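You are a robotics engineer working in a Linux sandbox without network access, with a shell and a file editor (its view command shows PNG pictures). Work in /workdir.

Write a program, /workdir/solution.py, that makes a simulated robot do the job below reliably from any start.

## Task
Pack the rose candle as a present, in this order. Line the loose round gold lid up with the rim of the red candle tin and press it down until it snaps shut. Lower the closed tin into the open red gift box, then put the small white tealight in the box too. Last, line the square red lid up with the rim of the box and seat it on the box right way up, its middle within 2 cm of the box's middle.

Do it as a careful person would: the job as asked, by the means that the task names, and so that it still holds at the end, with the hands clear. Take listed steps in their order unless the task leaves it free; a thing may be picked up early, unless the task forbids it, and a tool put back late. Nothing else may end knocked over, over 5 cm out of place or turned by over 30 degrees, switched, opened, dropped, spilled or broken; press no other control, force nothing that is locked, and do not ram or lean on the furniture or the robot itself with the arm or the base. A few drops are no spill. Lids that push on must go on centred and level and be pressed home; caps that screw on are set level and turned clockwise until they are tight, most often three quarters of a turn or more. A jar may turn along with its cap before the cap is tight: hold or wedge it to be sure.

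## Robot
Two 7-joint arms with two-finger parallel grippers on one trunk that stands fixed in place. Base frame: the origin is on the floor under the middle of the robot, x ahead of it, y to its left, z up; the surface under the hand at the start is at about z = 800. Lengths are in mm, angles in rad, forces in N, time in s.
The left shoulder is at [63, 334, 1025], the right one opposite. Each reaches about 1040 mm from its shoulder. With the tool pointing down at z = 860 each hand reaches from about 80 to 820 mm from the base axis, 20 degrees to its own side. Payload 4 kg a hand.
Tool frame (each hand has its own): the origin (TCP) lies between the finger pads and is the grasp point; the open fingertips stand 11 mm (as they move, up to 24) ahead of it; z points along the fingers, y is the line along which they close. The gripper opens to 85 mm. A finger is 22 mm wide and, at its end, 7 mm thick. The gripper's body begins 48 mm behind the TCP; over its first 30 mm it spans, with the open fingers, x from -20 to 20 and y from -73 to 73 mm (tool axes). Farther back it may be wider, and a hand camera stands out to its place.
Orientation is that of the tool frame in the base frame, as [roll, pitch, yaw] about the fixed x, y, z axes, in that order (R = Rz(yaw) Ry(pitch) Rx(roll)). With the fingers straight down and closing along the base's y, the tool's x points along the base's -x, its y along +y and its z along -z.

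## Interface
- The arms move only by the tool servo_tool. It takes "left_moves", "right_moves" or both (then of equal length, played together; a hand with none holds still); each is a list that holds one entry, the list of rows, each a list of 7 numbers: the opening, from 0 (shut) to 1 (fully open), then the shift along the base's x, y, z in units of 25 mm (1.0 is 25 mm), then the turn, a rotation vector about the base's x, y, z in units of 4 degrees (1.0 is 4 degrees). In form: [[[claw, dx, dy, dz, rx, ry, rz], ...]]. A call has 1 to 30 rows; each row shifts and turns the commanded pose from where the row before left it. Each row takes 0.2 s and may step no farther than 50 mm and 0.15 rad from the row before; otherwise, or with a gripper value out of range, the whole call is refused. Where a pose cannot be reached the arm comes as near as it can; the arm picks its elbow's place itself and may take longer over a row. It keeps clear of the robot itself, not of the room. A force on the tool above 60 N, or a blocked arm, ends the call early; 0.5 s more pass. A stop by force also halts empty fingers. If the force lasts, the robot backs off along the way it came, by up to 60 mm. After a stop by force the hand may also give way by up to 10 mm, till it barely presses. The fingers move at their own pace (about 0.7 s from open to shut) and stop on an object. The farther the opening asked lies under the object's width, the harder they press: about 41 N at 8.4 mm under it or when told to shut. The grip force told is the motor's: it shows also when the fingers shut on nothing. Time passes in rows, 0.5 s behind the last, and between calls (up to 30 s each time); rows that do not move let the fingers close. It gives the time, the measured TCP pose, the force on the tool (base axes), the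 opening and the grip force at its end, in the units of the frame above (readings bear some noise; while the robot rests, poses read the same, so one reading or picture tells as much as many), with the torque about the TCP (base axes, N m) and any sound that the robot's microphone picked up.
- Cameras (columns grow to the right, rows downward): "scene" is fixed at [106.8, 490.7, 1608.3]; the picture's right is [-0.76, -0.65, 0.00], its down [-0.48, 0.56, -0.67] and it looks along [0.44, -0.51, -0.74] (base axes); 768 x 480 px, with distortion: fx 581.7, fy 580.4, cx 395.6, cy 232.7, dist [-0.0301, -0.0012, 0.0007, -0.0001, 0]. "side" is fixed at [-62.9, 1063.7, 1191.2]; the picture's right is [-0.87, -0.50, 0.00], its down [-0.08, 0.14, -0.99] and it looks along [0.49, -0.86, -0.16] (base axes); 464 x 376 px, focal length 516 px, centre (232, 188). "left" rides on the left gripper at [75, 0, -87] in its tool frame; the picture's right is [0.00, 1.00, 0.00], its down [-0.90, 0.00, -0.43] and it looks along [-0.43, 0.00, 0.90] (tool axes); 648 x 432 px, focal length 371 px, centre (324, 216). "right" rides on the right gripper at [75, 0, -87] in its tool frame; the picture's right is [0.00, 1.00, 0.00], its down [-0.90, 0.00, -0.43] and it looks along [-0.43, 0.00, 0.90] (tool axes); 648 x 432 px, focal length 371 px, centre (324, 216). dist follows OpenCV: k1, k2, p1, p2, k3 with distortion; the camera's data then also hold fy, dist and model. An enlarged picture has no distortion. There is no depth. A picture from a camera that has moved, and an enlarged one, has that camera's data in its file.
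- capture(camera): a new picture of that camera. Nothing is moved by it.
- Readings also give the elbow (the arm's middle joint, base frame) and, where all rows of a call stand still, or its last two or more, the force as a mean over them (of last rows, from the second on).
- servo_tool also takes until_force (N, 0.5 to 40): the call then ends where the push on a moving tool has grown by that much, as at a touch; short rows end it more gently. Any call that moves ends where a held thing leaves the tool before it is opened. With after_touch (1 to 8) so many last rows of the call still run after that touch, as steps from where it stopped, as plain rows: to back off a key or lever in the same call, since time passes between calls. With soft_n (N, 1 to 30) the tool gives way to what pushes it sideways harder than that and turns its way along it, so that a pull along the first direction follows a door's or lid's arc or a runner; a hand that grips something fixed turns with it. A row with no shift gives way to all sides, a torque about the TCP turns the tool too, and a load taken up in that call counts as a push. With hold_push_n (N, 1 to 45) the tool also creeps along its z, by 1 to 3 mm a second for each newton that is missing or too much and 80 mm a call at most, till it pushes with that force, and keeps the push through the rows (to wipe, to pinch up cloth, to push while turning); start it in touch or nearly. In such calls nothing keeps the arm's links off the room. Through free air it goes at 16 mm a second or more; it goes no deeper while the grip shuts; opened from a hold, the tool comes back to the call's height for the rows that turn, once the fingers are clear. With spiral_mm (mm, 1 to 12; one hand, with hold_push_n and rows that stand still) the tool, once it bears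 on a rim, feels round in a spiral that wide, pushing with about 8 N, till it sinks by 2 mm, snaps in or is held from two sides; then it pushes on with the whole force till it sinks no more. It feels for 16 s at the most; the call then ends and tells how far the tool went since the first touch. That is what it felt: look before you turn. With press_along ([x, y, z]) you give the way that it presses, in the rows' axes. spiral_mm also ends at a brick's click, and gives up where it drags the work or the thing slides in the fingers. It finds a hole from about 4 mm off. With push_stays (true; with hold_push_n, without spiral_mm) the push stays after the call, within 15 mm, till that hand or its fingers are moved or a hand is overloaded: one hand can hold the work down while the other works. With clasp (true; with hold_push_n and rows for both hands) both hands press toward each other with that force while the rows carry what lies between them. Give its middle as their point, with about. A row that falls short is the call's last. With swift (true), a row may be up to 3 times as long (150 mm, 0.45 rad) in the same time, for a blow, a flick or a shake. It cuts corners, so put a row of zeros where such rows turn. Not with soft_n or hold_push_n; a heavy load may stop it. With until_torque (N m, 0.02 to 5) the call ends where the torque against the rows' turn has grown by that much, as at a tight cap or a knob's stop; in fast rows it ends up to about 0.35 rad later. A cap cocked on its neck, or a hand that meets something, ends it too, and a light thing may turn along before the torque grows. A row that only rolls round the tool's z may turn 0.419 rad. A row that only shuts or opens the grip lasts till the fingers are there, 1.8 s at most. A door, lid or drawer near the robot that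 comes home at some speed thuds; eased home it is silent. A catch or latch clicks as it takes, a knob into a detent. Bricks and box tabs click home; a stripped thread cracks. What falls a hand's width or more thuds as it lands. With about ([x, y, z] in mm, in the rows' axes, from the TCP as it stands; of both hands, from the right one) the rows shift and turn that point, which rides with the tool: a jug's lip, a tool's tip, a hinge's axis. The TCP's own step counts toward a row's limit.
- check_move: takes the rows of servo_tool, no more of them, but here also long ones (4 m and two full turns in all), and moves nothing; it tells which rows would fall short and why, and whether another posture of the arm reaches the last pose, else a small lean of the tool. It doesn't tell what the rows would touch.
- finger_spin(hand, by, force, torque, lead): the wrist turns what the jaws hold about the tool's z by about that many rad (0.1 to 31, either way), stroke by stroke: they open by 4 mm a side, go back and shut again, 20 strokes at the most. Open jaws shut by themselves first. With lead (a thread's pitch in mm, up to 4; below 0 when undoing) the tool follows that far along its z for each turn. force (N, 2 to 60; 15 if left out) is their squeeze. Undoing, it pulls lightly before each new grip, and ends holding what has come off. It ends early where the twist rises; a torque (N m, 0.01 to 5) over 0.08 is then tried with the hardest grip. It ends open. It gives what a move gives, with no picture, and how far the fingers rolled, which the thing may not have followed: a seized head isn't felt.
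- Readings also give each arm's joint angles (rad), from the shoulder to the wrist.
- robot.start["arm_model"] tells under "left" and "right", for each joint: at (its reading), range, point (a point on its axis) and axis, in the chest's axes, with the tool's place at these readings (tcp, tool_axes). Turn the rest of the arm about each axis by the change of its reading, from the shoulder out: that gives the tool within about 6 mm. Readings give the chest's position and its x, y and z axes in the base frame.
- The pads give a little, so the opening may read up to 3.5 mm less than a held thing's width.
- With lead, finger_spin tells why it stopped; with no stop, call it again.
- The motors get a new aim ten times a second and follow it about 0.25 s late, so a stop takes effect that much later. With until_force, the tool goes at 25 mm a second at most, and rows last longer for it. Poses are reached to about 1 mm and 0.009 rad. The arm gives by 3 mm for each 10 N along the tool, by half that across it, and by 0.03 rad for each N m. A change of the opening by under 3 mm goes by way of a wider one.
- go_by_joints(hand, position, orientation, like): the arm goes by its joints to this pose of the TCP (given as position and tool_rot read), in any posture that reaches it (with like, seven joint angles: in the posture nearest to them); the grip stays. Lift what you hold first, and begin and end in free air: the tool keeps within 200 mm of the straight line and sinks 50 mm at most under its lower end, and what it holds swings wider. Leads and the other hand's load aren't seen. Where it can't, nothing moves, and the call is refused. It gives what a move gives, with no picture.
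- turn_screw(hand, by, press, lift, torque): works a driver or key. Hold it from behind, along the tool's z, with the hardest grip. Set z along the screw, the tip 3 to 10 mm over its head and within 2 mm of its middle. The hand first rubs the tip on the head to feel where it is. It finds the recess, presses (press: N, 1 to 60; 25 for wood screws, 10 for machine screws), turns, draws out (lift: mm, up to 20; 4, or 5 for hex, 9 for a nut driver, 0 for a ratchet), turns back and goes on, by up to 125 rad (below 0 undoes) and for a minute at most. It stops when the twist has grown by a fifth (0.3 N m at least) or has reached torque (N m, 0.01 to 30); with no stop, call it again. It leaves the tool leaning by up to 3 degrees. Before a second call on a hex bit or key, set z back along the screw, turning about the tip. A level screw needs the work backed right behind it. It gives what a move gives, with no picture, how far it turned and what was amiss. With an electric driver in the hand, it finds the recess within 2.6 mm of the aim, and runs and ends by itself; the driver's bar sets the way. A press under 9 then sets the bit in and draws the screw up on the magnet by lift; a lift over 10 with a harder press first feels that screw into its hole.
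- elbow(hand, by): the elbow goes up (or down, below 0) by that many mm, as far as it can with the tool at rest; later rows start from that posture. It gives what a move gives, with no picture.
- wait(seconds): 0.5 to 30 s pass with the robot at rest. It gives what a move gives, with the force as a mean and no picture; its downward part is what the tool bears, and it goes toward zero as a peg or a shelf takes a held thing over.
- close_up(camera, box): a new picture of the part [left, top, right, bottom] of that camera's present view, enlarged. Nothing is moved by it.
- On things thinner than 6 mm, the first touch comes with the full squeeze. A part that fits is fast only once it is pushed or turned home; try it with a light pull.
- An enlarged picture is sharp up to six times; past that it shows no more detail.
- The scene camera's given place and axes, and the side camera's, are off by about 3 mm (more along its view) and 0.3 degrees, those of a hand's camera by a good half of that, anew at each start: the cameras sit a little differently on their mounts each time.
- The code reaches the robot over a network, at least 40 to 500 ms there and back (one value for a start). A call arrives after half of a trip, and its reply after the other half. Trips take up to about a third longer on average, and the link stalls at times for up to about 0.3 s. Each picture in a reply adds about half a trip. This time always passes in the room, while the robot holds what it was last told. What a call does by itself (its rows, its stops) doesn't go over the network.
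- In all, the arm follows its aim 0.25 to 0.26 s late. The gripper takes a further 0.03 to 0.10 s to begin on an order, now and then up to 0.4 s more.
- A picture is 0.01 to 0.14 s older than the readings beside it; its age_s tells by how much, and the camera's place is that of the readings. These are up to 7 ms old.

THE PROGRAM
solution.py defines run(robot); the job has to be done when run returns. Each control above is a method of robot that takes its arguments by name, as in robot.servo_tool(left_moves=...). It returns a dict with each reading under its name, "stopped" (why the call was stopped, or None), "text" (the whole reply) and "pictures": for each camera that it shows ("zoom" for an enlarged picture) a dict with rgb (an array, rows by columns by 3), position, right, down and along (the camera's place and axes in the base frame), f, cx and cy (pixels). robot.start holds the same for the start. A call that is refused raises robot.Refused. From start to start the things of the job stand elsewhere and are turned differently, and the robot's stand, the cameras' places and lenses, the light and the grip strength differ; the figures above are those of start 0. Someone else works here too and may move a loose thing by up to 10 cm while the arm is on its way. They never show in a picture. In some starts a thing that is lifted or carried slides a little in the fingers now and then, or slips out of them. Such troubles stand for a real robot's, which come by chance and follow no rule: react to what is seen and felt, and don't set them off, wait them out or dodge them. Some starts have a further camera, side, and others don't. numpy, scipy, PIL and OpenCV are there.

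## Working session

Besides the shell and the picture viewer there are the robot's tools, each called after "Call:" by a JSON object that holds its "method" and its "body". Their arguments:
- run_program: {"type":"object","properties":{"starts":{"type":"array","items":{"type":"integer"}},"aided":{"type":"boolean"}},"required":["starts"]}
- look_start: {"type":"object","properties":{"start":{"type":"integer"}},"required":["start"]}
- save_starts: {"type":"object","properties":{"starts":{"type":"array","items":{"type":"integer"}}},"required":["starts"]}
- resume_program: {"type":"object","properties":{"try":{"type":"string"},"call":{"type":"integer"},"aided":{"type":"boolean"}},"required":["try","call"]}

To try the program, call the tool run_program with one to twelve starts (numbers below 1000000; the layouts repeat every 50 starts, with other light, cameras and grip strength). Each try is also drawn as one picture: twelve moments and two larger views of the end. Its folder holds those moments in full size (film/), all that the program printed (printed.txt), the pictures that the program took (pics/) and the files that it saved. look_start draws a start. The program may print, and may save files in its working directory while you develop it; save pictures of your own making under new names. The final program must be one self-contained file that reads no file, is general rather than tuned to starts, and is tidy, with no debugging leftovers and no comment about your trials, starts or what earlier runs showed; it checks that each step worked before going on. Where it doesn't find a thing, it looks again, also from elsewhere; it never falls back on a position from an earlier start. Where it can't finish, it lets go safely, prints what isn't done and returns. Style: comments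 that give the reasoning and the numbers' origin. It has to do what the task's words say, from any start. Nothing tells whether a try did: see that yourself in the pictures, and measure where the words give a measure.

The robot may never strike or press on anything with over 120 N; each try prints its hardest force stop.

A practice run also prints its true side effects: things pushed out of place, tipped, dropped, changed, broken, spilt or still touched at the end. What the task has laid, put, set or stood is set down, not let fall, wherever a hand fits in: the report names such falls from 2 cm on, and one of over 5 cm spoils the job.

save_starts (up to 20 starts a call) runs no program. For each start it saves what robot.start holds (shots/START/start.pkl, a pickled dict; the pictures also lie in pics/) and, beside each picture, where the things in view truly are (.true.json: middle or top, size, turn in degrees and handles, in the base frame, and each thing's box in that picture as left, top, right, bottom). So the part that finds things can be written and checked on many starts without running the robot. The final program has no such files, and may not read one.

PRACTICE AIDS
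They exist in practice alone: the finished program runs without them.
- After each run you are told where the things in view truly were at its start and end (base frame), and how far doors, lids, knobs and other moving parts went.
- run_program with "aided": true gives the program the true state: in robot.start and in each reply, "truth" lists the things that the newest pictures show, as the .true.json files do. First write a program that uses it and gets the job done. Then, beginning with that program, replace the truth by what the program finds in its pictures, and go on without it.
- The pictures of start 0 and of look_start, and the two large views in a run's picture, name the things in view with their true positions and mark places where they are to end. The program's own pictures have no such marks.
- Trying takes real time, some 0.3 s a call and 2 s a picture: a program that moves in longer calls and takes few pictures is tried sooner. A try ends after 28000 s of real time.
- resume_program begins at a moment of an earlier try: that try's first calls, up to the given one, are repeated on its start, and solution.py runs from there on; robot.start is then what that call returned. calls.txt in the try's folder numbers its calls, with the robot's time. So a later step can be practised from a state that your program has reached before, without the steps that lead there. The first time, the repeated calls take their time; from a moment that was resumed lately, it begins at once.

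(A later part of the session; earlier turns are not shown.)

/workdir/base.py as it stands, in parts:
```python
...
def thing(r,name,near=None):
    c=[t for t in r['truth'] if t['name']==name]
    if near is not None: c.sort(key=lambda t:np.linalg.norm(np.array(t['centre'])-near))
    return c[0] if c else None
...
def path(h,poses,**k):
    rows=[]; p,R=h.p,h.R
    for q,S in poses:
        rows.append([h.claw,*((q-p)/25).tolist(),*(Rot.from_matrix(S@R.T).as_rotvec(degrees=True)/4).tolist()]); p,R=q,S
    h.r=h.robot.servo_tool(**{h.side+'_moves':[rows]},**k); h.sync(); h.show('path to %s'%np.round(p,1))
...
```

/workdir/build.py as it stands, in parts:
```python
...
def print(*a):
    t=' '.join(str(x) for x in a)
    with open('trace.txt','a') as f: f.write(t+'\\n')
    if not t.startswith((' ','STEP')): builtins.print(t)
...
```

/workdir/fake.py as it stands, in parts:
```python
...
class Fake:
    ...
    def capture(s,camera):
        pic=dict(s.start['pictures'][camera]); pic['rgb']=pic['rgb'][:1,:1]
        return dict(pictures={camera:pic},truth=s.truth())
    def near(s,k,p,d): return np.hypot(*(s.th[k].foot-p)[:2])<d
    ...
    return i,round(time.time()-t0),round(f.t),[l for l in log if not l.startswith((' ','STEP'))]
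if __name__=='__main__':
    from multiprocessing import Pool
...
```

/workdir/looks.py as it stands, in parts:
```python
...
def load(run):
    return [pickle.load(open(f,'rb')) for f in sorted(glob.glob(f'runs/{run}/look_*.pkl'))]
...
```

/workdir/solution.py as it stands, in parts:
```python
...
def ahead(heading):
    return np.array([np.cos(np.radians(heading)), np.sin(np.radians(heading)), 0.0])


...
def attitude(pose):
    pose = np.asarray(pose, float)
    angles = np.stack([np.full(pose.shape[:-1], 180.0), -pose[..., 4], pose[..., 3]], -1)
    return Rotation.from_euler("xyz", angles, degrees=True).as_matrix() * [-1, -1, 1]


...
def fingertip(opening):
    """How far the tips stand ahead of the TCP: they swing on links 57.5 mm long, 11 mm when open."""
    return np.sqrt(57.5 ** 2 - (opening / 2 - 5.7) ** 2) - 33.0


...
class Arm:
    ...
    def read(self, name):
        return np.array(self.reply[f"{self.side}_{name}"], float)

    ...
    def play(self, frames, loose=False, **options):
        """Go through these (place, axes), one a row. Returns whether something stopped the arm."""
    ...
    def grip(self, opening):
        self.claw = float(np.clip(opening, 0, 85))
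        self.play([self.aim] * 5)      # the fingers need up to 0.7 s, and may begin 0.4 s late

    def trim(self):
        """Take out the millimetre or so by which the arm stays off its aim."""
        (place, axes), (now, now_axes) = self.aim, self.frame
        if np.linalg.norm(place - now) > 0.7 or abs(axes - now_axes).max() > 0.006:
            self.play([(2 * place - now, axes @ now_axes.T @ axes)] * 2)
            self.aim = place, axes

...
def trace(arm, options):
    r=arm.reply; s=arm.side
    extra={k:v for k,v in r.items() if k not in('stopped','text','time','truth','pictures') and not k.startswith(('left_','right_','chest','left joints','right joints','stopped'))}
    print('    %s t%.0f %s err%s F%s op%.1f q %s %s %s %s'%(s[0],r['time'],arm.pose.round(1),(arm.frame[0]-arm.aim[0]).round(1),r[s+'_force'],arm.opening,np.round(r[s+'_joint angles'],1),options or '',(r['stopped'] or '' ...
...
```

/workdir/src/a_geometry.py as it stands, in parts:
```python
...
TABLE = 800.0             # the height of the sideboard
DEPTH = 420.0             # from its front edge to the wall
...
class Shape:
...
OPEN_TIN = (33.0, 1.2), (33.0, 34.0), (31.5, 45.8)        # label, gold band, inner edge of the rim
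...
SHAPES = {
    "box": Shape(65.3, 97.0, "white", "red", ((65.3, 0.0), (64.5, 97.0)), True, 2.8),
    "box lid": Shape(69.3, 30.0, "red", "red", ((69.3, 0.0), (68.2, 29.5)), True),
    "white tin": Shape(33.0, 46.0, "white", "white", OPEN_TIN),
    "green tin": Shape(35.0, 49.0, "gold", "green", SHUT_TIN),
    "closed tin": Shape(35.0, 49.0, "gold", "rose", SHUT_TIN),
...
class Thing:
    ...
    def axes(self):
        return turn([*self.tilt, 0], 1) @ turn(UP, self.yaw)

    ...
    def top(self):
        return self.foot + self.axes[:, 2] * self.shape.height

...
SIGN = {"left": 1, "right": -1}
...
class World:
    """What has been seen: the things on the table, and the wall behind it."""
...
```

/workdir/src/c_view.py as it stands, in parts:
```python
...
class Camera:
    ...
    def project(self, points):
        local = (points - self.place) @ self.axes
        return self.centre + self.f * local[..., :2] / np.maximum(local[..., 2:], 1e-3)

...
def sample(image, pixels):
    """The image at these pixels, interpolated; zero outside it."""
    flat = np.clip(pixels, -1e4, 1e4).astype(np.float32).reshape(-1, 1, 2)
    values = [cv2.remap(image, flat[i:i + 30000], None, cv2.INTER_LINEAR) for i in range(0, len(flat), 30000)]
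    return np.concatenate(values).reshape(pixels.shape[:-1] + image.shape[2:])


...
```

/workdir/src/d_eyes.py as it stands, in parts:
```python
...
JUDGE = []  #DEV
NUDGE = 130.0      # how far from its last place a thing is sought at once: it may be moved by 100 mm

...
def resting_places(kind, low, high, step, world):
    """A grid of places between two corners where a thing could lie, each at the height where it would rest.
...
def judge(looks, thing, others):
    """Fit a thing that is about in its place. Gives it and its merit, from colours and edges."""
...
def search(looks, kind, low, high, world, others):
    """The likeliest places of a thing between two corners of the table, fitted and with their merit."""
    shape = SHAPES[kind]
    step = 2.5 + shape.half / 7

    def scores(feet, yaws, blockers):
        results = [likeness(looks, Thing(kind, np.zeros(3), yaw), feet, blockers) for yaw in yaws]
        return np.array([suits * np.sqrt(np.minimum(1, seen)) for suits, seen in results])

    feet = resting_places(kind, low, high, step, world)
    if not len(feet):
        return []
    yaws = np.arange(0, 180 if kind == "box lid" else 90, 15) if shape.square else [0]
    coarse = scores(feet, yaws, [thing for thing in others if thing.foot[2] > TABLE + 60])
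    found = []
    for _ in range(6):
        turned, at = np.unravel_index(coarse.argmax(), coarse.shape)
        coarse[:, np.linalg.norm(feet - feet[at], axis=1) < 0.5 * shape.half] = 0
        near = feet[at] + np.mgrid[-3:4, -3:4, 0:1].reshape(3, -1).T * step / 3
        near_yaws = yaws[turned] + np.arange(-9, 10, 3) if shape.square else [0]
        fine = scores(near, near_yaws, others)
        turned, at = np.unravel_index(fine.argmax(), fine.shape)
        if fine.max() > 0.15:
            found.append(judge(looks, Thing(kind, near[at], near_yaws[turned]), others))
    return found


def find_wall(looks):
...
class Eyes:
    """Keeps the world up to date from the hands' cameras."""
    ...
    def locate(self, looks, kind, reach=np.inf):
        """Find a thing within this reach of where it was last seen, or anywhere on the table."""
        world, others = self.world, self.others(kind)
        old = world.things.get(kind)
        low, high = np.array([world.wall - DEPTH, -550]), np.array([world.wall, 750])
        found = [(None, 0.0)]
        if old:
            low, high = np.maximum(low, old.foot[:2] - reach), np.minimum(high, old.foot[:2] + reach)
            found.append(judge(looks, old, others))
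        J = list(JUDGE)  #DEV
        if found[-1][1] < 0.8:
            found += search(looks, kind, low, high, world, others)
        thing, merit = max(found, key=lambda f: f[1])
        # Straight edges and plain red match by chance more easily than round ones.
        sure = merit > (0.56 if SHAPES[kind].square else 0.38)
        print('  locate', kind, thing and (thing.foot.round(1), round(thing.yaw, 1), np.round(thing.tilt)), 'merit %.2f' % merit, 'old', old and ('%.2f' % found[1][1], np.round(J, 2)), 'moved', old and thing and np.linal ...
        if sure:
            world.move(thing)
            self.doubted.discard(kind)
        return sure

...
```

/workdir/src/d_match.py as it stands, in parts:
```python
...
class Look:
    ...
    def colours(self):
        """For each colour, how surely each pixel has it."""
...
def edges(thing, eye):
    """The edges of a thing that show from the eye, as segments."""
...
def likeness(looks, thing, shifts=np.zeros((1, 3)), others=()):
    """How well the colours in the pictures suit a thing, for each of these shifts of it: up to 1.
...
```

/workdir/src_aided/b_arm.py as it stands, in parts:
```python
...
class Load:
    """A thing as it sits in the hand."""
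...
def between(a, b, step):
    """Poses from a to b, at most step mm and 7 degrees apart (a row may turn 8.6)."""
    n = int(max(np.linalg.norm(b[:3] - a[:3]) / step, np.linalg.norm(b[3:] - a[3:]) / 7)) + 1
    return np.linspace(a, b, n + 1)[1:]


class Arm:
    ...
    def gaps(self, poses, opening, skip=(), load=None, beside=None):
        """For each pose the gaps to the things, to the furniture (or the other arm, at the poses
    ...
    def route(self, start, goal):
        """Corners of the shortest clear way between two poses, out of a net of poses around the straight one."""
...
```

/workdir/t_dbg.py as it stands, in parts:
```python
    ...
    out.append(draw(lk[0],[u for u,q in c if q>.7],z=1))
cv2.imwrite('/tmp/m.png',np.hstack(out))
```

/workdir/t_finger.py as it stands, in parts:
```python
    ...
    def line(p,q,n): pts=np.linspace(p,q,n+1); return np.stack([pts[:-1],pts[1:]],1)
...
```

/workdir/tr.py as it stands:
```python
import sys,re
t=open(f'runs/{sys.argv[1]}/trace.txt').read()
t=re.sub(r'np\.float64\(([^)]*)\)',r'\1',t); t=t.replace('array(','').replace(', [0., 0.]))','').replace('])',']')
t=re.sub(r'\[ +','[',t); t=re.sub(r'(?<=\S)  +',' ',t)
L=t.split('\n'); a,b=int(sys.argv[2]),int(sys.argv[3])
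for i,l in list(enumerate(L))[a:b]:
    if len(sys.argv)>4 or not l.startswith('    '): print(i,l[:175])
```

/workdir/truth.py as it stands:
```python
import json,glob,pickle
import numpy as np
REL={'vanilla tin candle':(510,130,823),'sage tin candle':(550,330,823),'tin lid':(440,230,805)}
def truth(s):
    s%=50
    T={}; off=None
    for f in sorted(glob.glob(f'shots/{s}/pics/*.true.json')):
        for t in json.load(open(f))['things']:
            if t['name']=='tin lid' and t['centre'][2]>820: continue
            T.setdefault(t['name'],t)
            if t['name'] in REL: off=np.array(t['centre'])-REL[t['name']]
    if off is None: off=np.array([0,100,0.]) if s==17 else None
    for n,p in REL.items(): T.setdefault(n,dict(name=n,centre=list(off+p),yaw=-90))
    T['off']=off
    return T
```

```bash
cd /workdir && export OMP_NUM_THREADS=1 && cat > rv.py <<'E'
"""helpers: rebuild state from view_NN.pkl"""
import sys,pickle; sys.path.insert(0,'src')
import numpy as np
from d_eyes import *
np.set_printoptions(suppress=True,linewidth=200,precision=1)
class A(Arm):
    def __init__(s,side,w,d):
        s.side=side; s.world=w; s._p=np.array(d['pose'],float); s._f=d['frame']; s._o=d['opening']; s.load=d['load'] and Load(**{k:v for k,v in d['load'].items() if k in Load.__dataclass_fields__})
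    pose=property(lambda s:s._p); opening=property(lambda s:s._o); frame=property(lambda s:s._f)
def state(run,n):
    r=pickle.load(open(f'runs/{run}/view_{n:02d}.pkl','rb'))
    w=World(); w.wall=r['wall']; w.carried=r['carried']
    for k,(f,y,t) in r['things'].items(): w.things[k]=Thing(k,f,y,t)
    arms=[A(s,w,r['arms'][s]) for s in SIGN]; arms[0].other,arms[1].other=arms[::-1]
    e=Eyes.__new__(Eyes); e.world=w; e.arms=arms; e.doubted=set(); e.wood=r['wood']; e.mount={k:Camera(**v) for k,v in r['mount'].items()}
    arm=arms[r['side']=='right']
    return w,arms,e,e.look(arm,r['picture']),r
def show(run,ns,out='/tmp/m.png',cols=2,extra=()):
    from PIL import Image,ImageDraw
    ims=[]
    for n in ns:
        w,arms,e,look,r=state(run,n); im=Image.fromarray(r['picture']['rgb']); d=ImageDraw.Draw(im)
        for t,c in [(t,(0,255,0)) for t in w.things.values()]+[(a.held,(0,255,255)) for a in arms if a.load]+[(t,(255,255,0)) for t in extra]:
            for s in edges(t,look.camera.place):
                if ((s-look.camera.place)@look.camera.axes[:,2]).min()>20: d.line([tuple(p) for p in look.camera.project(s)],fill=c)
        d.text((3,3),f'{run} view {n}',fill=(0,255,255)); ims.append(im)
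    W=Image.new('RGB',(648*cols,432*((len(ims)+cols-1)//cols)))
    for i,im in enumerate(ims): W.paste(im,(648*(i%cols),432*(i//cols)))
    W.save(out)
if __name__=='__main__': show(sys.argv[1],[int(a) for a in sys.argv[2:]])
E
cat > t_r3.py <<'E'
from rv import *
w,(l,r),e,look,_=state('015_start8',29)
print({k:(t.foot,round(t.yaw)) for k,t in w.things.items()})
r._p=np.array([645.7,-200.8,883.5,-75.2,-24.2]); goal=np.array([634.3,-12.1,978.3,-147.4,-24])
c=r.route(r.pose,goal); print(c)
s=r.pose
for k in c:
    P=between(s,k,30); s=k
    print(np.c_[P,r.gaps(P,18,load=r.load,beside=l.pose[None])])
E
python3 t_r3.py && python3 rv.py 015_start8 27 28 29 25; grep -n -A6 ' 27[23]\.' runs/015_start8/calls.txt | head
```

```text
{'box': (array([641.2,  -7.7, 800. ]), 25), 'white tin': (array([560.7, 179.3, 800. ]), 0), 'green tin': (array([600.9, 379.7, 800. ]), 0), 'closed tin': (array([653.3, -12.5, 803. ]), 152), 'tealight': (array([651.1, -12.1, 853.7]), 152)}
[array([ 596., -201.,  944.,  -75.,  -24.]), array([ 596., -201.,  968.,  -75.,  -24.]), array([ 590., -106.,  968., -111.,  -24.]), array([ 634.3,  -12.1,  978.3, -147.4,  -24. ])]
[[ 629.1 -200.9  903.7  -75.1  -24.1   31.5   64.7   78.2]
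 [ 612.6 -200.9  923.8  -75.1  -24.1   30.2   61.    77.4]
 [ 596.  -201.   944.   -75.   -24.    28.5   49.6   76.1]]
[[ 596.  -201.   968.   -75.   -24.    30.8   29.3   69.6]]
[[ 595.  -185.2  968.   -81.   -24.    17.9   29.3   78.3]
 [ 594.  -169.3  968.   -87.   -24.    12.2   29.8   87.2]
 [ 593.  -153.5  968.   -93.   -24.    11.8   32.5   92. ]
 [ 592.  -137.7  968.   -99.   -24.    11.7   37.3   83.2]
 [ 591.  -121.8  968.  -105.   -24.    11.7   43.8   74.6]
 [ 590.  -106.   968.  -111.   -24.    11.8   51.5   66.4]]
[[ 597.4  -90.3  969.7 -117.1  -24.    13.7   53.2   60.6]
 [ 604.8  -74.7  971.4 -123.1  -24.    15.1   54.6   55.6]
 [ 612.1  -59.   973.1 -129.2  -24.    16.8   55.7   51.9]
 [ 619.5  -43.4  974.9 -135.3  -24.    18.6   56.2   49.6]
 [ 626.9  -27.7  976.6 -141.3  -24.    20.2   56.1   49.1]
 [ 634.3  -12.1  978.3 -147.4  -24.    22.3   46.4   50.6]]
132:132 272.7 s servo_tool
133-133 278.2 s servo_tool
134-134 284.3 s servo_tool
135-135 284.4 s capture
136-136 284.7 s capture
137-137 292.3 s servo_tool
138-138 296.6 s servo_tool
```

View /tmp/m.png

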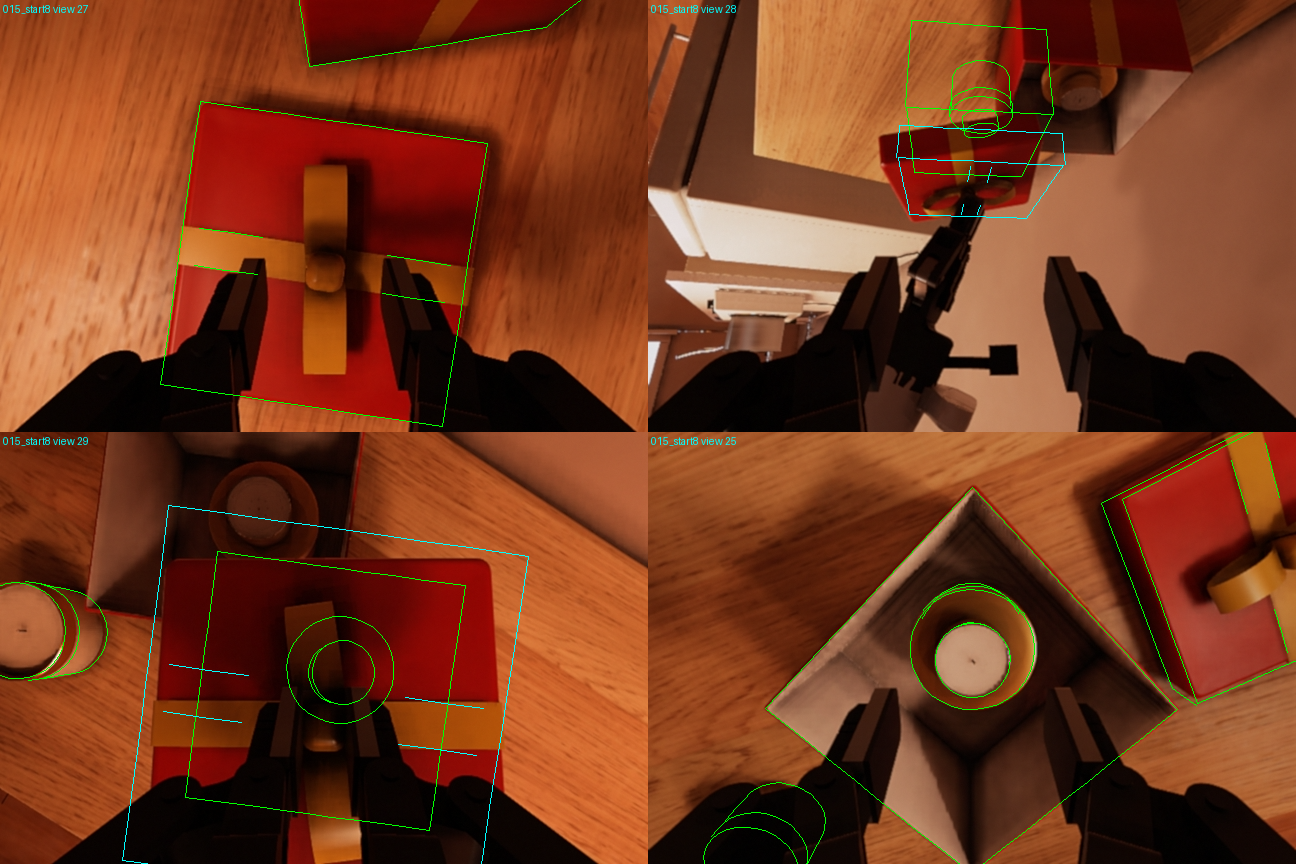

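```bash
cd /workdir && cp solution.py /tmp/sol_keep.py && cat >> solution.py <<'E'

def run(robot):
    w=World(); w.wall=850
    r=Arm(robot,'right',w); r.claw=0
    def show():
        t=robot.capture(camera='right')['truth']
        builtins.print(r.pose.round(),round(r.opening,1),[(x['name'][:4],x['centre'],x['yaw'],x['tilt']) for x in t if x['name'] in('box lid','gift box')])
    show()
    s=r.pose
    for c in ([596,-201,944,-75,-24],[596,-201,968,-75,-24],[594,-169,968,-87,-24],[590,-106,968,-111,-24],[612,-59,973,-129,-24],[634.3,-12.1,978.3,-147.4,-24]):
        c=np.array(c,float); r.play([(p[:3],attitude(p)) for p in between(s,c,30)]); s=c; show()
E
```

```text
(no output)
```

Call:
{"method": "resume_program", "body": {"try": "015_start8", "call": 133, "aided": true}}

```text
start 8: the program ran to its end; ended at 286 s after 13 calls; force stops 0; side effects: none; picture: runs/016_start8/film.png
truly, at the start (base frame, mm): rose tin candle middle [720.0, 224.0, 823.0], turned -175.0 degrees; gift box middle [641.0, -8.0, 848.0], turned -155.0 degrees; tealight middle [569.0, 272.0, 808.0], turned -137.0 degrees; box lid middle [645.0, -193.0, 826.0], turned -83.0 degrees; tin lid middle [490.0, 280.0, 805.0], turned -90.0 degrees; vanilla tin candle middle [560.0, 180.0, 823.0], turned -90.0 degrees; tin lid middle [600.0, 380.0, 844.0], turned -90.0 degrees; sage tin candle middle [600.0, 380.0, 823.0], turned -90.0 degrees
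truly, at the end (base frame, mm): rose tin candle middle [655.0, -14.0, 827.0], turned -175.0 degrees; gift box middle [641.0, -8.0, 848.0], turned -155.0 degrees; tealight middle [654.0, -13.0, 862.0], turned -134.0 degrees; box lid middle [639.0, -12.0, 923.0], turned -148.0 degrees; tin lid middle [655.0, -14.0, 848.0], turned -170.0 degrees; vanilla tin candle middle [560.0, 180.0, 823.0], turned -90.0 degrees; tin lid middle [600.0, 380.0, 844.0], turned -90.0 degrees; sage tin candle middle [600.0, 380.0, 823.0], turned -90.0 degrees
truly, parts that move: top sideboard drawer slides from 0 (shut) to 308 (open) mm: 0 at the start, 0 to 0 on the way, 0 at the end; middle sideboard drawer slides from 0 (shut) to 308 (open) mm: 0 at the start, 0 to 0 on the way, 0 at the end
[ 646. -201.  883.  -75.  -24.] 17.9 [('gift', [641.0, -8.0, 848.0], -155.0, 0), ('box ', [645.0, -194.0, 850.0], -83.0, 0)]
[ 598. -201.  945.  -75.  -24.] 17.9 [('gift', [641.0, -8.0, 848.0], -155.0, 0), ('box ', [596.0, -195.0, 908.0], -82.0, 5)]
[ 597. -201.  969.  -75.  -24.] 17.9 [('gift', [641.0, -8.0, 848.0], -155.0, 0), ('box ', [596.0, -195.0, 932.0], -82.0, 5)]
[ 595. -169.  968.  -87.  -24.] 16.0 [('gift', [641.0, -8.0, 848.0], -155.0, 0), ('box ', [595.0, -166.0, 930.0], -88.0, 5)]
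[ 592. -106.  968. -111.  -24.] 16.0 [('gift', [641.0, -8.0, 848.0], -155.0, 0), ('box ', [593.0, -104.0, 929.0], -112.0, 5)]
[ 613.  -60.  973. -129.  -24.] 16.0 [('gift', [641.0, -8.0, 848.0], -155.0, 0), ('box ', [614.0, -58.0, 934.0], -129.0, 6)]
[ 635.  -12.  980. -147.  -24.] 16.0 [('gift', [641.0, -8.0, 848.0], -155.0, 0), ('box ', [636.0, -10.0, 928.0], -147.0, 4)]
```

```bash
cd /workdir && sed -n 120,131p runs/015_start8/calls.txt | tr '\n' ';'; cp /tmp/sol_keep.py solution.py && cat >> solution.py <<'E'

def run(robot):
    w=World(); w.wall=850
    r=Arm(robot,'right',w); r.claw=45
    def lid():
        return [x for x in robot.capture(camera='right')['truth'] if x['name']=='box lid'][0]
    def go(c):
        r.play([(p[:3],attitude(p)) for p in between(r.pose,np.array(c,float),20)]); r.trim()
    t=lid(); builtins.print(t)
    for tw,along,tips in [(0,0,32.5),(-8,0,32.5),(8,0,32.5),(0,0,38),(0,0,42),(0,0,46),(0,25,32.5),(8,25,32.5),(8,25,44),(8,40,32.5),(8,-25,32.5)]:
        h=t['yaw']+tw; c=np.array([*t['centre'][:2],800.])+ahead(t['yaw']+8)*along
        z=800+tips+fingertip(16)
        go([*c[:2],885,h,0]); go([*c[:2],z,h,0]); r.grip(0); op=r.opening; F=r.read('force'); u=lid()
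        builtins.print(tw,along,tips,'open',op,'dyaw',round(u['yaw']-t['yaw'],1),'dpos',(np.array(u['centre'])-t['centre']).round(1),F)
        r.grip(45); t=u; go([*c[:2],885,h,0])
E
```

```text
120 253.8 s servo_tool;121 255.5 s servo_tool;122 259.1 s servo_tool;123 259.3 s capture;124 261.8 s servo_tool;125 263.1 s servo_tool;126 263.2 s capture;127 264.8 s servo_tool;128 265.9 s servo_tool;129 268.4 s servo_tool;130 269.4 s servo_tool;131 271.5 s servo_tool;
```

Call:
{"method": "resume_program", "body": {"try": "015_start8", "call": 126, "aided": true}}

```text
start 8: the program ran to its end; ended at 374 s after 94 calls; force stops 0; side effects: none; picture: runs/017_start8/film.png
truly, at the start (base frame, mm): rose tin candle middle [720.0, 224.0, 823.0], turned -175.0 degrees; gift box middle [641.0, -8.0, 848.0], turned -155.0 degrees; tealight middle [569.0, 272.0, 808.0], turned -137.0 degrees; box lid middle [645.0, -193.0, 826.0], turned -83.0 degrees; tin lid middle [490.0, 280.0, 805.0], turned -90.0 degrees; vanilla tin candle middle [560.0, 180.0, 823.0], turned -90.0 degrees; tin lid middle [600.0, 380.0, 844.0], turned -90.0 degrees; sage tin candle middle [600.0, 380.0, 823.0], turned -90.0 degrees
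truly, at the end (base frame, mm): rose tin candle middle [655.0, -14.0, 827.0], turned -175.0 degrees; gift box middle [641.0, -8.0, 848.0], turned -155.0 degrees; tealight middle [654.0, -13.0, 862.0], turned -134.0 degrees; box lid middle [648.0, -192.0, 826.0], turned -124.0 degrees; tin lid middle [655.0, -14.0, 848.0], turned -170.0 degrees; vanilla tin candle middle [560.0, 180.0, 823.0], turned -90.0 degrees; taper candle middle [519.0, 540.0, 809.0], turned 5.0 degrees; taper candle middle [579.0, 540.0, 809.0], turned 5.0 degrees; tin lid middle [600.0, 380.0, 844.0], turned -90.0 degrees
truly, parts that move: top sideboard drawer slides from 0 (shut) to 308 (open) mm: 0 at the start, 0 to 0 on the way, 0 at the end; middle sideboard drawer slides from 0 (shut) to 308 (open) mm: 0 at the start, 0 to 0 on the way, 0 at the end
{'name': 'box lid', 'centre': [645.0, -193.0, 826.0], 'size': [139.0, 139.0, 52.0], 'yaw': -83.0, 'tilt': 0, 'foot_top_z': [800.0, 852.0]}
0 0 32.5 open 18.2 dyaw -7.0 dpos [0. 0. 0.] [ 0.6  0.  -0.7]
-8 0 32.5 open 18.0 dyaw -15.0 dpos [0. 1. 0.] [-0.6 -0.4 -0.2]
8 0 32.5 open 18.1 dyaw 0.0 dpos [ 0. -1.  0.] [-0.4  0.9  0. ]
0 0 38 open 17.9 dyaw -5.0 dpos [0. 1. 0.] [-1.  -0.1 -0.6]
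0 0 42 open 17.7 dyaw -6.0 dpos [-1.  1.  0.] [-0.7 -1.2 -0.2]
0 0 46 open 16.1 dyaw 0.0 dpos [0. 0. 0.] [ 0.2 -0.4  0.3]
0 25 32.5 open 17.7 dyaw -8.0 dpos [ 3. -1.  0.] [0.5 0.3 0.4]
8 25 32.5 open 17.4 dyaw 0.0 dpos [0. 0. 0.] [ 0.5 -0.5 -0.8]
8 25 44 open 17.9 dyaw 0.0 dpos [0. 0. 0.] [ 0.4  0.5 -1. ]
8 40 32.5 open 18.0 dyaw 0.0 dpos [1. 0. 0.] [-0.5 -0.1 -0.9]
8 -25 32.5 open 17.5 dyaw 0.0 dpos [0. 0. 0.] [ 0.4  0.  -0.3]
```

```bash
cd /workdir && cp /tmp/sol_keep.py solution.py; cat > stats.py <<'E'
import sys,re,glob,os
import numpy as np
for d in sorted(sum([glob.glob(f'runs/{p}_start*') for p in sys.argv[1:]],[]),key=lambda s:(s[:8],int(s.split('start')[1]))):
    t=open(d+'/trace.txt').read(); out=[]
    for m in re.finditer(r'in hand (.*?) foot change \[(.*?)\] lean (\S+) twist (\S+) tilt \[(.*?)\] sharp (\S+) suits (\S+)',t):
        out.append('%s[%s|%s|%s]'%(m[1][0],','.join('%.0f'%float(v) for v in m[2].split()),','.join('%.0f'%float(v) for v in m[5].split()),'%.0f'%(100*min(float(m[6]),float(m[7])))))
    print(d[5:].replace('_start','/'),' '.join(out).replace('-0,','0,').replace('-0|','0|'),'| low',re.findall(r'under rim (\S+)',t),'sunk',re.findall(r'sunk (\S+)',t),'proud',re.findall(r'proud (\S+)',t),'short',re.findall(r'short (\S+)',t))
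E
python3 stats.py 014 015 | tr -d "'"; python3 tr.py 015_start12 0 140 | grep -E 'white|calib|wall' | head -12;  grep -B3 -A12 'Setback' runs/015_start12/trace.txt | cut -c1-140 | head -6; python3 tr.py 015_start12 100 200 | grep 'closed tin' | head -6
```

```text
014/3 g[0,0,0|0,0|49] c[-1,0,0|-1,0|55] t[-2,0,5|2,0|46] b[1,-1,0|0,0|43] | low [6.9, 11.3] sunk [6.8, 26.4] proud [1.1] short [1.3, -2.7]
014/11 g[0,0,0|0,0|44] c[-1,0,1|0,-1|57] t[-2,0,1|1,-1|47] b[0,0,1|0,-1|47] | low [5.6, 11.0] sunk [6.5, 26.6] proud [0.9] short [0.7, 0.5]
015/0 g[0,0,-1|-1,0|52] c[1,0,-1|0,0|54] t[-1,0,0|2,-1|47] b[2,0,0|0,0|50] b[0,0,0|0,0|44] | low [7.6, 11.1, 10.9] sunk [6.3, 26.3, 26.2] proud [0.7] short [2.1, 0.9]
015/1 g[-1,0,1|-1,-1|52] c[0,0,0|0,0|57] t[-3,0,6|1,0|49] b[-1,0,1|0,0|48] | low [6.7, 11.0] sunk [7.3, 27.4] proud [1.0] short [0.9, -4.8]
015/2 g[0,0,0|0,0|53] c[0,0,-1|0,0|53] t[-4,0,2|8,4|56] t[1,0,-1|2,-1|48] b[1,0,0|0,-1|50] | low [6.7, 11.2] sunk [6.4, 26.4] proud [1.1] short [1.5, 1.4]
015/4 g[0,0,1|0,0|53] c[0,0,0|0,0|54] t[0,0,-1|2,0|52] b[0,0,0|0,0|46] | low [7.2, 11.0] sunk [7.0, 26.6] proud [1.0] short [1.6, 1.6]
015/5 g[0,0,0|0,0|53] c[-1,0,0|0,0|57] t[-1,0,0|1,-1|46] b[0,0,0|0,-1|48] | low [7.0, 11.2] sunk [6.5, 26.3] proud [1.0] short [1.3, 1.0]
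015/6 g[0,0,0|0,0|51] c[2,1,-1|-1,0|47] t[-2,0,3|2,2|45] b[0,0,-1|0,0|55] | low [6.8, 9.9] sunk [6.9, 25.7] proud [0.9] short [2.5, -1.3]
015/7 g[-1,0,1|0,-1|56] c[0,0,0|0,-1|58] t[0,0,1|0,0|45] b[1,0,0|0,0|47] | low [7.3, 11.0] sunk [6.7, 26.4] proud [1.1] short [1.0, 2.3]
015/8 g[0,0,0|0,0|54] c[1,0,-1|0,-1|45] t[0,0,-2|1,1|41] b[-13,1,1|-6,6|54] | low [6.8] sunk [6.8] proud [0.8] short [1.9, 2.5]
015/9 g[-1,0,1|0,-1|49] c[-1,0,0|1,0|58] t[0,0,-2|-1,0|50] b[0,0,-1|0,0|53] | low [6.5, 10.1] sunk [7.1, 25.3] proud [0.9] short [2.0, 2.5]
015/10 g[0,0,0|0,0|55] c[-1,0,0|1,0|57] t[0,0,-1|1,0|50] b[0,0,-1|0,0|50] | low [6.6, 9.9] sunk [6.7, 25.7] proud [0.9] short [1.3, 2.2]
015/12 g[0,0,0|0,0|49] c[0,0,0|-1,0|52] t[-2,0,4|2,0|49] b[0,0,0|0,0|49] | low [7.1, 7.1] sunk [6.7, 22.0] proud [1.1] short [1.3, -1.8]
015/13 g[0,0,-1|-1,0|54] c[1,1,-1|0,0|49] t[0,0,-1|2,1|38] b[0,0,0|0,-1|53] | low [6.5, 10.4] sunk [6.3, 26.1] proud [0.8] short [2.1, 2.2]
0   calib left [-0.3 0.4 -0.2] [0.71 0.74] 0.27
1   calib right [1.4 -0.5 -0.5] [0.79 0.79] 0.18
4   wall 628.0 2.3
12   wall 900.0 46.2
15   wall 900.0 127.5
20   wall 900.0 195.2
23   wall 900.0 250.6
27   locate white tin ([701.8, -123.3, 800. ], 0.0 merit 0.02 old None moved None NOT SURE
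32   locate white tin ([701.8, -123.3, 800. ], 0.0 merit 0.02 old None moved None NOT SURE
33 LOOK AGAIN ['white tin'] [700. -149.81008081 800. ]
39   locate white tin ([785.8, -428.2, 800. ], 0.0 merit 0.00 old None moved None NOT SURE
44   locate white tin ([785.8, -428.2, 800. ], 0.0 merit 0.00 old None moved None NOT SURE
    l t254 [757.5 332.2 852.2 130.3 -16.8] err[-0.7 -0.1  0.2] F[0.1, 0.0, 0.4] op70.0 q [-0.2  1.  -0.4  0.9  0.1  1.   0.9]   
    l t255 [757.2 332.2 877.  130.3 -16.8] err[-1.  -0.1  0. ] F[0.1, -0.9, -1.7] op70.0 q [-0.2  1.  -0.4  0.9  0.1  1.1  0.9]   
    l t259 [713.4 189.7 943.2 126.  -17.1] err[ 87.1 294.2 -17. ] F[0.2, -2.6, 0.3] op0.0 q [-0.1  0.8 -0.4  1.   0.1  1.1  0.7]  stopped in
Setback: the closed tin slipped out of the fingers.
    l t260 [714.6 192.6 964.6 126.2 -17.1] err[ 1.2  2.9 -0.4] F[-0.4, 0.4, -0.1] op0.0 q [-0.   0.8 -0.4  1.   0.1  1.2  0.7]   
    r t262 [ 289.9 -520.1 1120.9 -135.2    0.1] err[-0.1 -0.1  0.9] F[-0.6, 0.1, 0.1] op85.3 q [-0.6 -0.   0.1  1.7  0.   1.5  1.5]   
114   locate closed tin ([760.2, 330.8, 800. ], 42.1 merit 1.11 old ('1.11', [0.88, 0.46, 1.42]) moved 0.5 
124   plan closed tin left 0.6 [759. 333. 852. 130. -17.] [631. -113. 855. 117. -17.]
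128   locate closed tin ([760. , 330.2, 800. ], 42.1 merit 1.09 old ('1.09', [0.79, 0.47, 1. ]) moved 0.7 
132   locate closed tin ([759.8, 330.3, 800. ], 0.0 merit 0.81 old ('0.79', [0.65, 0.39, 1.05]) moved 0.2 
139 Setback: the closed tin slipped out of the fingers.
162   locate closed tin ([727.6, 250.2, 800. ], 0.0 merit 0.94 old None moved None 
```

```bash
cd /workdir && export OMP_NUM_THREADS=1 && cat > t_w.py <<'E'
from rv import *
from PIL import Image
t=Thing('white tin',np.array([610,130,800.]))
looks=[]
for n in (2,3,4,5):
    w,arms,e,look,r=state('015_start12',n); looks.append(look)
    p=look.camera.project(t.top+[12,0,0]).astype(int); q=look.camera.project(t.foot+[-33,0,18]).astype(int)
    if 0<p[0]<648: print(n,np.round(sample(look.hue,p[None])-look.wood,2),sample(look.rgb,p[None]),np.round(sample(look.hue,q[None])-look.wood,2).tolist(),[np.round(v,2).tolist() for v in likeness([look],t)])
print(judge(looks,t,[]),JUDGE)
show('015_start12',[2,3],extra=[t])
E
python3 t_w.py
```

```text
2 [[-0.5 -0.4]] [[218.8 170.  123.6]] [[-0.27000001072883606, -0.3199999928474426]] [[0.23], [1.77]]
3 [[-0.4 -0.4]] [[208.5 159.2 114.6]] [[-0.18000000715255737, -0.23000000417232513]] [[0.3], [1.44]]
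4 [[-0.4 -0.4]] [[212.3 140.1  95.1]] [[-0.20999999344348907, -0.27000001072883606]] [[0.52], [1.61]]
(Thing(kind='white tin', foot=array([609.2, 129.2, 800. ]), yaw=np.float64(0.0), tilt=(np.float64(0.0), np.float64(0.0))), np.float64(0.5595658177342853)) [np.float64(0.3736621575478658), np.float64(0.374620449073164), np.float64(5.181749429841536)]
```

View /tmp/m.png

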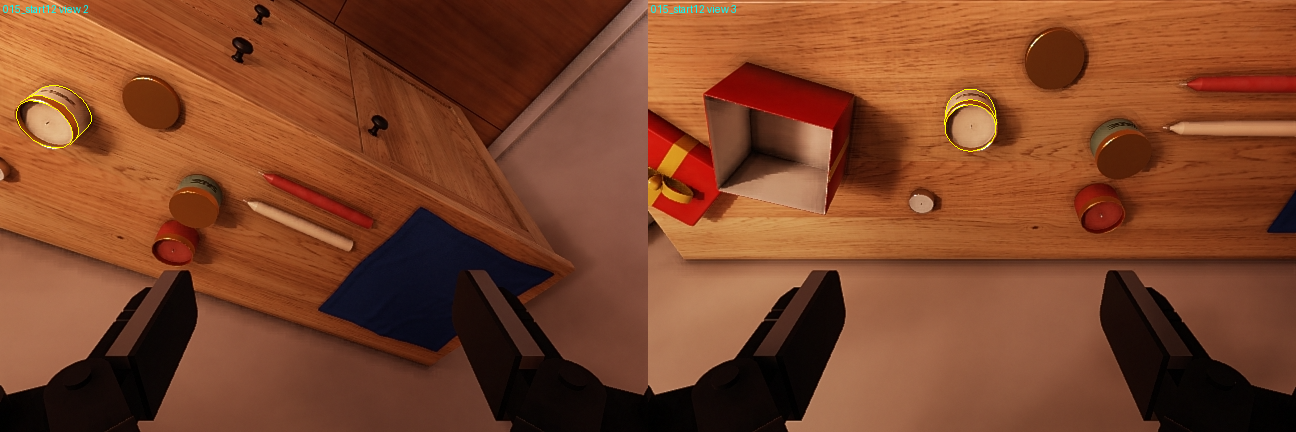

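```bash
cd /workdir && export OMP_NUM_THREADS=1 && cat > t_rank.py <<'E'
from rv import *
import glob,time,builtins,d_eyes
from truth import truth
d_eyes.print=lambda *a:0
NM={'tin':'rose tin candle','box':'gift box','tealight':'tealight','box lid':'box lid','white tin':'vanilla tin candle','green tin':'sage tin candle','gold lid':'tin lid'}
def one(d):
    run=d[5:]; s=int(run.split('start')[1]); T=truth(s)
    looks=[state(run,n)[3] for n in (2,3,4,5)]; w=World(); w.wall=800+T['off'][0]
    out=[]; t0=time.time()
    for k in [k for k in SHAPES if k in NM]:
        true=np.array([*T[NM[k]]['centre'][:2],800.]) if NM[k] in T else None
        f=search(looks,k,np.array([w.wall-DEPTH,-550]),np.array([w.wall,750]),w,list(w.things.values()))
        if true is None: true=max(f,key=lambda x:x[1])[0].foot
        ok=[(i,m) for i,(t,m) in enumerate(f) if np.linalg.norm(t.foot-true)<6]; bad=max([m for t,m in f if np.linalg.norm(t.foot-true)>=12],default=0)
        out.append(f'{k[:5]} '+('#%d %.2f'%max(ok,key=lambda x:x[1]) if ok else 'MISS')+'/%.2f'%bad)
        w.things[k]=Thing(k,true,T[NM[k]]['yaw'] if NM[k] in T else max(f,key=lambda x:x[1])[0].yaw)
    return f'{s:3d} '+' '.join(out)+' %.0fs'%(time.time()-t0)
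if __name__=='__main__':
    from multiprocessing import Pool
    for r in Pool(2).imap(one,sum([sorted(glob.glob(f'runs/{p}_start*')) for p in sys.argv[1:]],[])): print(r,flush=True)
E
python3 - <<'E'
s=open('src/d_eyes.py').read()
s=s.replace("""    coarse = scores(feet, yaws, [thing for thing in others if thing.foot[2] > TABLE + 60])
""","""    # Of what hides it, only the box and what is up in the air are worth the time here.
    coarse = scores(feet, yaws, [thing for thing in others if thing.top[2] > TABLE + 90])
""")
open('src/d_eyes.py','w').write(s)
E
python3 t_rank.py 014 015
```

```text
 11 box #4 1.04/0.06 box l #1 1.09/0.30 white #0 0.66/0.11 green #2 0.78/0.24 tin #0 0.67/0.03 gold  #5 0.93/0.00 teali #0 1.24/0.00 63s
  3 box #0 1.16/0.34 box l #0 1.04/0.42 white #0 0.76/0.00 green #2 0.83/0.20 tin #2 0.90/0.03 gold  #1 0.98/0.00 teali #2 1.23/0.00 62s
  0 box #0 1.01/0.03 box l #0 1.22/0.56 white #0 0.74/0.05 green #1 0.88/0.28 tin #0 0.72/0.05 gold  #4 0.95/0.00 teali #0 1.24/0.00 62s
  1 box #0 1.19/0.39 box l #0 1.12/0.13 white #0 0.56/0.00 green #5 0.83/0.15 tin #5 0.72/0.02 gold  #3 1.02/0.00 teali #0 1.24/0.00 63s
 10 box #0 1.18/0.34 box l #0 1.06/0.21 white #0 0.66/0.03 green #2 0.77/0.19 tin #2 0.67/0.04 gold  #1 1.00/0.00 teali #0 1.26/0.00 59s
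 12 box #0 1.21/0.38 box l #1 1.22/0.26 white MISS/0.00 green #1 0.83/0.20 tin #3 0.87/0.05 gold  #5 1.13/0.00 teali #3 1.21/0.00 60s
 13 box #0 1.21/0.26 box l #0 1.18/0.49 white #0 0.74/0.08 green #3 0.86/0.28 tin #0 0.90/0.05 gold  #0 1.00/0.00 teali #0 1.26/0.00 57s
  2 box #0 1.12/0.23 box l #0 0.98/0.37 white #0 0.74/0.00 green #3 0.75/0.17 tin #2 0.69/0.20 gold  #2 0.91/0.00 teali #1 1.15/0.00 62s
  4 box #0 1.22/0.31 box l #2 1.15/0.40 white #0 0.71/0.02 green #2 0.74/0.15 tin #1 0.82/0.16 gold  #1 0.97/0.00 teali #2 1.17/0.00 62s
  5 box #0 1.06/0.08 box l #0 1.20/0.48 white #0 0.72/0.06 green #1 0.83/0.26 tin #1 0.68/0.04 gold  #0 0.94/0.10 teali #1 1.24/0.00 58s
  6 box #0 1.00/0.00 box l #0 1.14/0.48 white #0 0.74/0.00 green #2 0.83/0.08 tin #2 0.81/0.13 gold  #2 0.96/0.00 teali #0 1.25/0.00 57s
  7 box #0 1.17/0.06 box l #1 1.10/0.27 white #0 0.65/0.05 green #5 0.95/0.23 tin #1 0.67/0.03 gold  #5 0.99/0.00 teali #1 0.96/0.00 57s
  8 box #1 1.19/0.34 box l #0 0.99/0.27 white #0 0.66/0.00 green #1 0.74/0.15 tin #3 0.75/0.05 gold  #2 0.97/0.00 teali #2 1.18/0.00 59s
  9 box #0 1.19/0.23 box l #0 1.16/0.52 white #0 0.61/0.24 green #5 0.77/0.18 tin #2 0.68/0.03 gold  #0 0.99/0.07 teali #0 1.24/0.00 57s
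```

```bash
cd /workdir && export OMP_NUM_THREADS=1 && python3 - <<'E'
s=open('src/d_eyes.py').read()
s=s.replace("""    # Of what hides it, only the box and what is up in the air are worth the time here.
    coarse = scores(feet, yaws, [thing for thing in others if thing.top[2] > TABLE + 90])
""","""    coarse = scores(feet, yaws, [thing for thing in others if thing.foot[2] > TABLE + 60])
""")
open('src/d_eyes.py','w').write(s)
E
cat > t_w.py <<'E'
from rv import *
import d_eyes
looks=[state('015_start12',n)[3] for n in (2,3,4,5)]
w=state('015_start12',7)[0]; w.things={k:w.things[k] for k in ('box','box lid')}
feet=resting_places('white tin',np.array([480,-550]),np.array([900,750]),7.2,w)
su,se=likeness(looks,Thing('white tin',np.zeros(3)),feet); c=su*np.sqrt(np.minimum(1,se))
print('true',c[np.linalg.norm(feet-[610,130,800],axis=1)<6].max())
for _ in range(14):
    i=c.argmax(); print(feet[i],round(c[i],2),round(se[i],1),end=' | '); c[np.linalg.norm(feet-feet[i],axis=1)<16.5]=0
from PIL import Image
cols=dict(wood=(120,80,30),white=(255,255,255),green=(0,255,0),gold=(255,160,0),yellow=(255,255,0),rose=(255,100,200),red=(255,0,0))
ims=[np.clip(sum(l.colours[k][...,None]*np.array(v) for k,v in cols.items()),0,255).astype('uint8') for l in looks[1:3]]
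Image.fromarray(np.hstack(ims)).save('/tmp/m.png')
E
python3 t_w.py
```

```text
true 0.4009321180489752
[ 840.  -427.6  800. ] 0.47 4.5 | [ 782.4 -427.6  800. ] 0.47 3.7 | [ 818.4 -427.6  800. ] 0.46 4.1 | [ 508.8 -427.6  800. ] 0.46 2.6 | [ 530.4 -434.8  800. ] 0.45 2.7 | [ 861.6 -420.4  800. ] 0.44 4.9 | [ 710.4 -139.6  800. ] 0.44 5.1 | [ 717.6 -118.   800. ] 0.44 5.1 | [ 552.  -434.8  800. ] 0.43 2.9 | [ 573.6 -434.8  800. ] 0.43 3.1 | [ 883.2 -427.6  800. ] 0.42 4.8 | [ 595.2 -434.8  800. ] 0.41 3.3 | [ 732.  -434.8  800. ] 0.41 3.6 | [ 487.2 -434.8  800. ] 0.41 2.0 | 
```

```bash
cd /workdir && export OMP_NUM_THREADS=1 && python3 - <<'E'
s=open('src/d_eyes.py').read()
s=s.replace("""    for _ in range(6):
        turned, at""","""    for _ in range(14):
        turned, at""")
s=s.replace("""            found.append(judge(looks, Thing(kind, near[at], near_yaws[turned]), others))
""","""            found.append(judge(looks, Thing(kind, near[at], near_yaws[turned]), others))
            if found[-1][1] > PLAIN:
                break
""")
s=s.replace("if found[-1][1] < 0.8:","if found[-1][1] < PLAIN:")
s=s.replace("""NUDGE = 130.0 ""","""PLAIN = 0.8        # a merit that chance does not reach
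NUDGE = 130.0 """)
open('src/d_eyes.py','w').write(s)
s=open('src/a_geometry.py').read()
s=s.replace('''Shape(33.0, 46.0, "white", "white", OPEN_TIN),''','''Shape(33.0, 46.0, "white", "", OPEN_TIN),        # its cream label is too like the wood''')
open('src/a_geometry.py','w').write(s)
E
python3 t_rank.py 014 015
```

```text
 11 box #0 1.04/0.00 box l #0 1.04/0.00 white #12 0.65/0.00 green #2 0.78/0.24 tin #0 0.67/0.04 gold  #0 0.92/0.00 teali #0 1.24/0.00 29s
  3 box #0 1.16/0.00 box l #0 1.04/0.00 white #0 0.73/0.00 green #2 0.83/0.00 tin #0 0.88/0.00 gold  #0 0.98/0.00 teali #0 1.22/0.00 19s
  0 box #0 1.01/0.00 box l #0 1.22/0.00 white MISS/0.00 green #0 0.87/0.00 tin #0 0.72/0.05 gold  #0 0.90/0.00 teali #0 1.24/0.00 27s
  1 box #0 1.19/0.00 box l #0 1.12/0.00 white MISS/0.01 green #5 0.83/0.15 tin #5 0.72/0.03 gold  #0 1.01/0.00 teali #0 1.24/0.00 32s
 10 box #0 1.18/0.00 box l #0 1.06/0.00 white #3 0.66/0.00 green #2 0.77/0.19 tin #13 0.68/0.10 gold  #0 0.97/0.00 teali #0 1.26/0.00 35s
 12 box #0 1.21/0.00 box l #0 1.20/0.00 white MISS/0.00 green #0 0.83/0.00 tin #3 0.87/0.00 gold  #0 1.13/0.00 teali #0 1.21/0.00 28s
 13 box #0 1.21/0.00 box l #0 1.18/0.00 white #0 0.72/0.00 green #0 0.84/0.00 tin #0 0.90/0.00 gold  #0 1.00/0.00 teali #0 1.26/0.00 24s
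  2 box #0 1.12/0.00 box l #0 0.98/0.00 white #1 0.72/0.00 green #3 0.75/0.20 tin #2 0.69/0.20 gold  #0 0.89/0.00 teali #0 1.15/0.00 38s
  4 box #0 1.22/0.00 box l #0 1.10/0.00 white #8 0.70/0.00 green #2 0.74/0.15 tin #0 0.81/0.00 gold  #0 0.95/0.00 teali #0 1.17/0.00 31s
  5 box #0 1.06/0.00 box l #0 1.20/0.00 white MISS/0.00 green #0 0.80/0.00 tin #1 0.68/0.05 gold  #0 0.94/0.00 teali #0 1.23/0.00 31s
  6 box #0 1.00/0.00 box l #0 1.14/0.00 white #0 0.75/0.00 green #0 0.82/0.00 tin #2 0.81/0.13 gold  #0 0.91/0.00 teali #0 1.25/0.00 24s
  7 box #0 1.17/0.00 box l #0 1.09/0.00 white MISS/0.08 green #0 0.91/0.00 tin #8 0.68/0.06 gold  #0 0.98/0.00 teali #0 0.96/0.00 29s
  8 box #0 1.19/0.00 box l #0 0.99/0.00 white #13 0.66/0.00 green #1 0.74/0.15 tin #13 0.81/0.05 gold  #0 0.95/0.00 teali #0 1.17/0.00 37s
  9 box #0 1.19/0.00 box l #0 1.16/0.00 white MISS/0.00 green #5 0.77/0.18 tin #10 0.74/0.04 gold  #0 0.99/0.00 teali #0 1.24/0.00 38s
```

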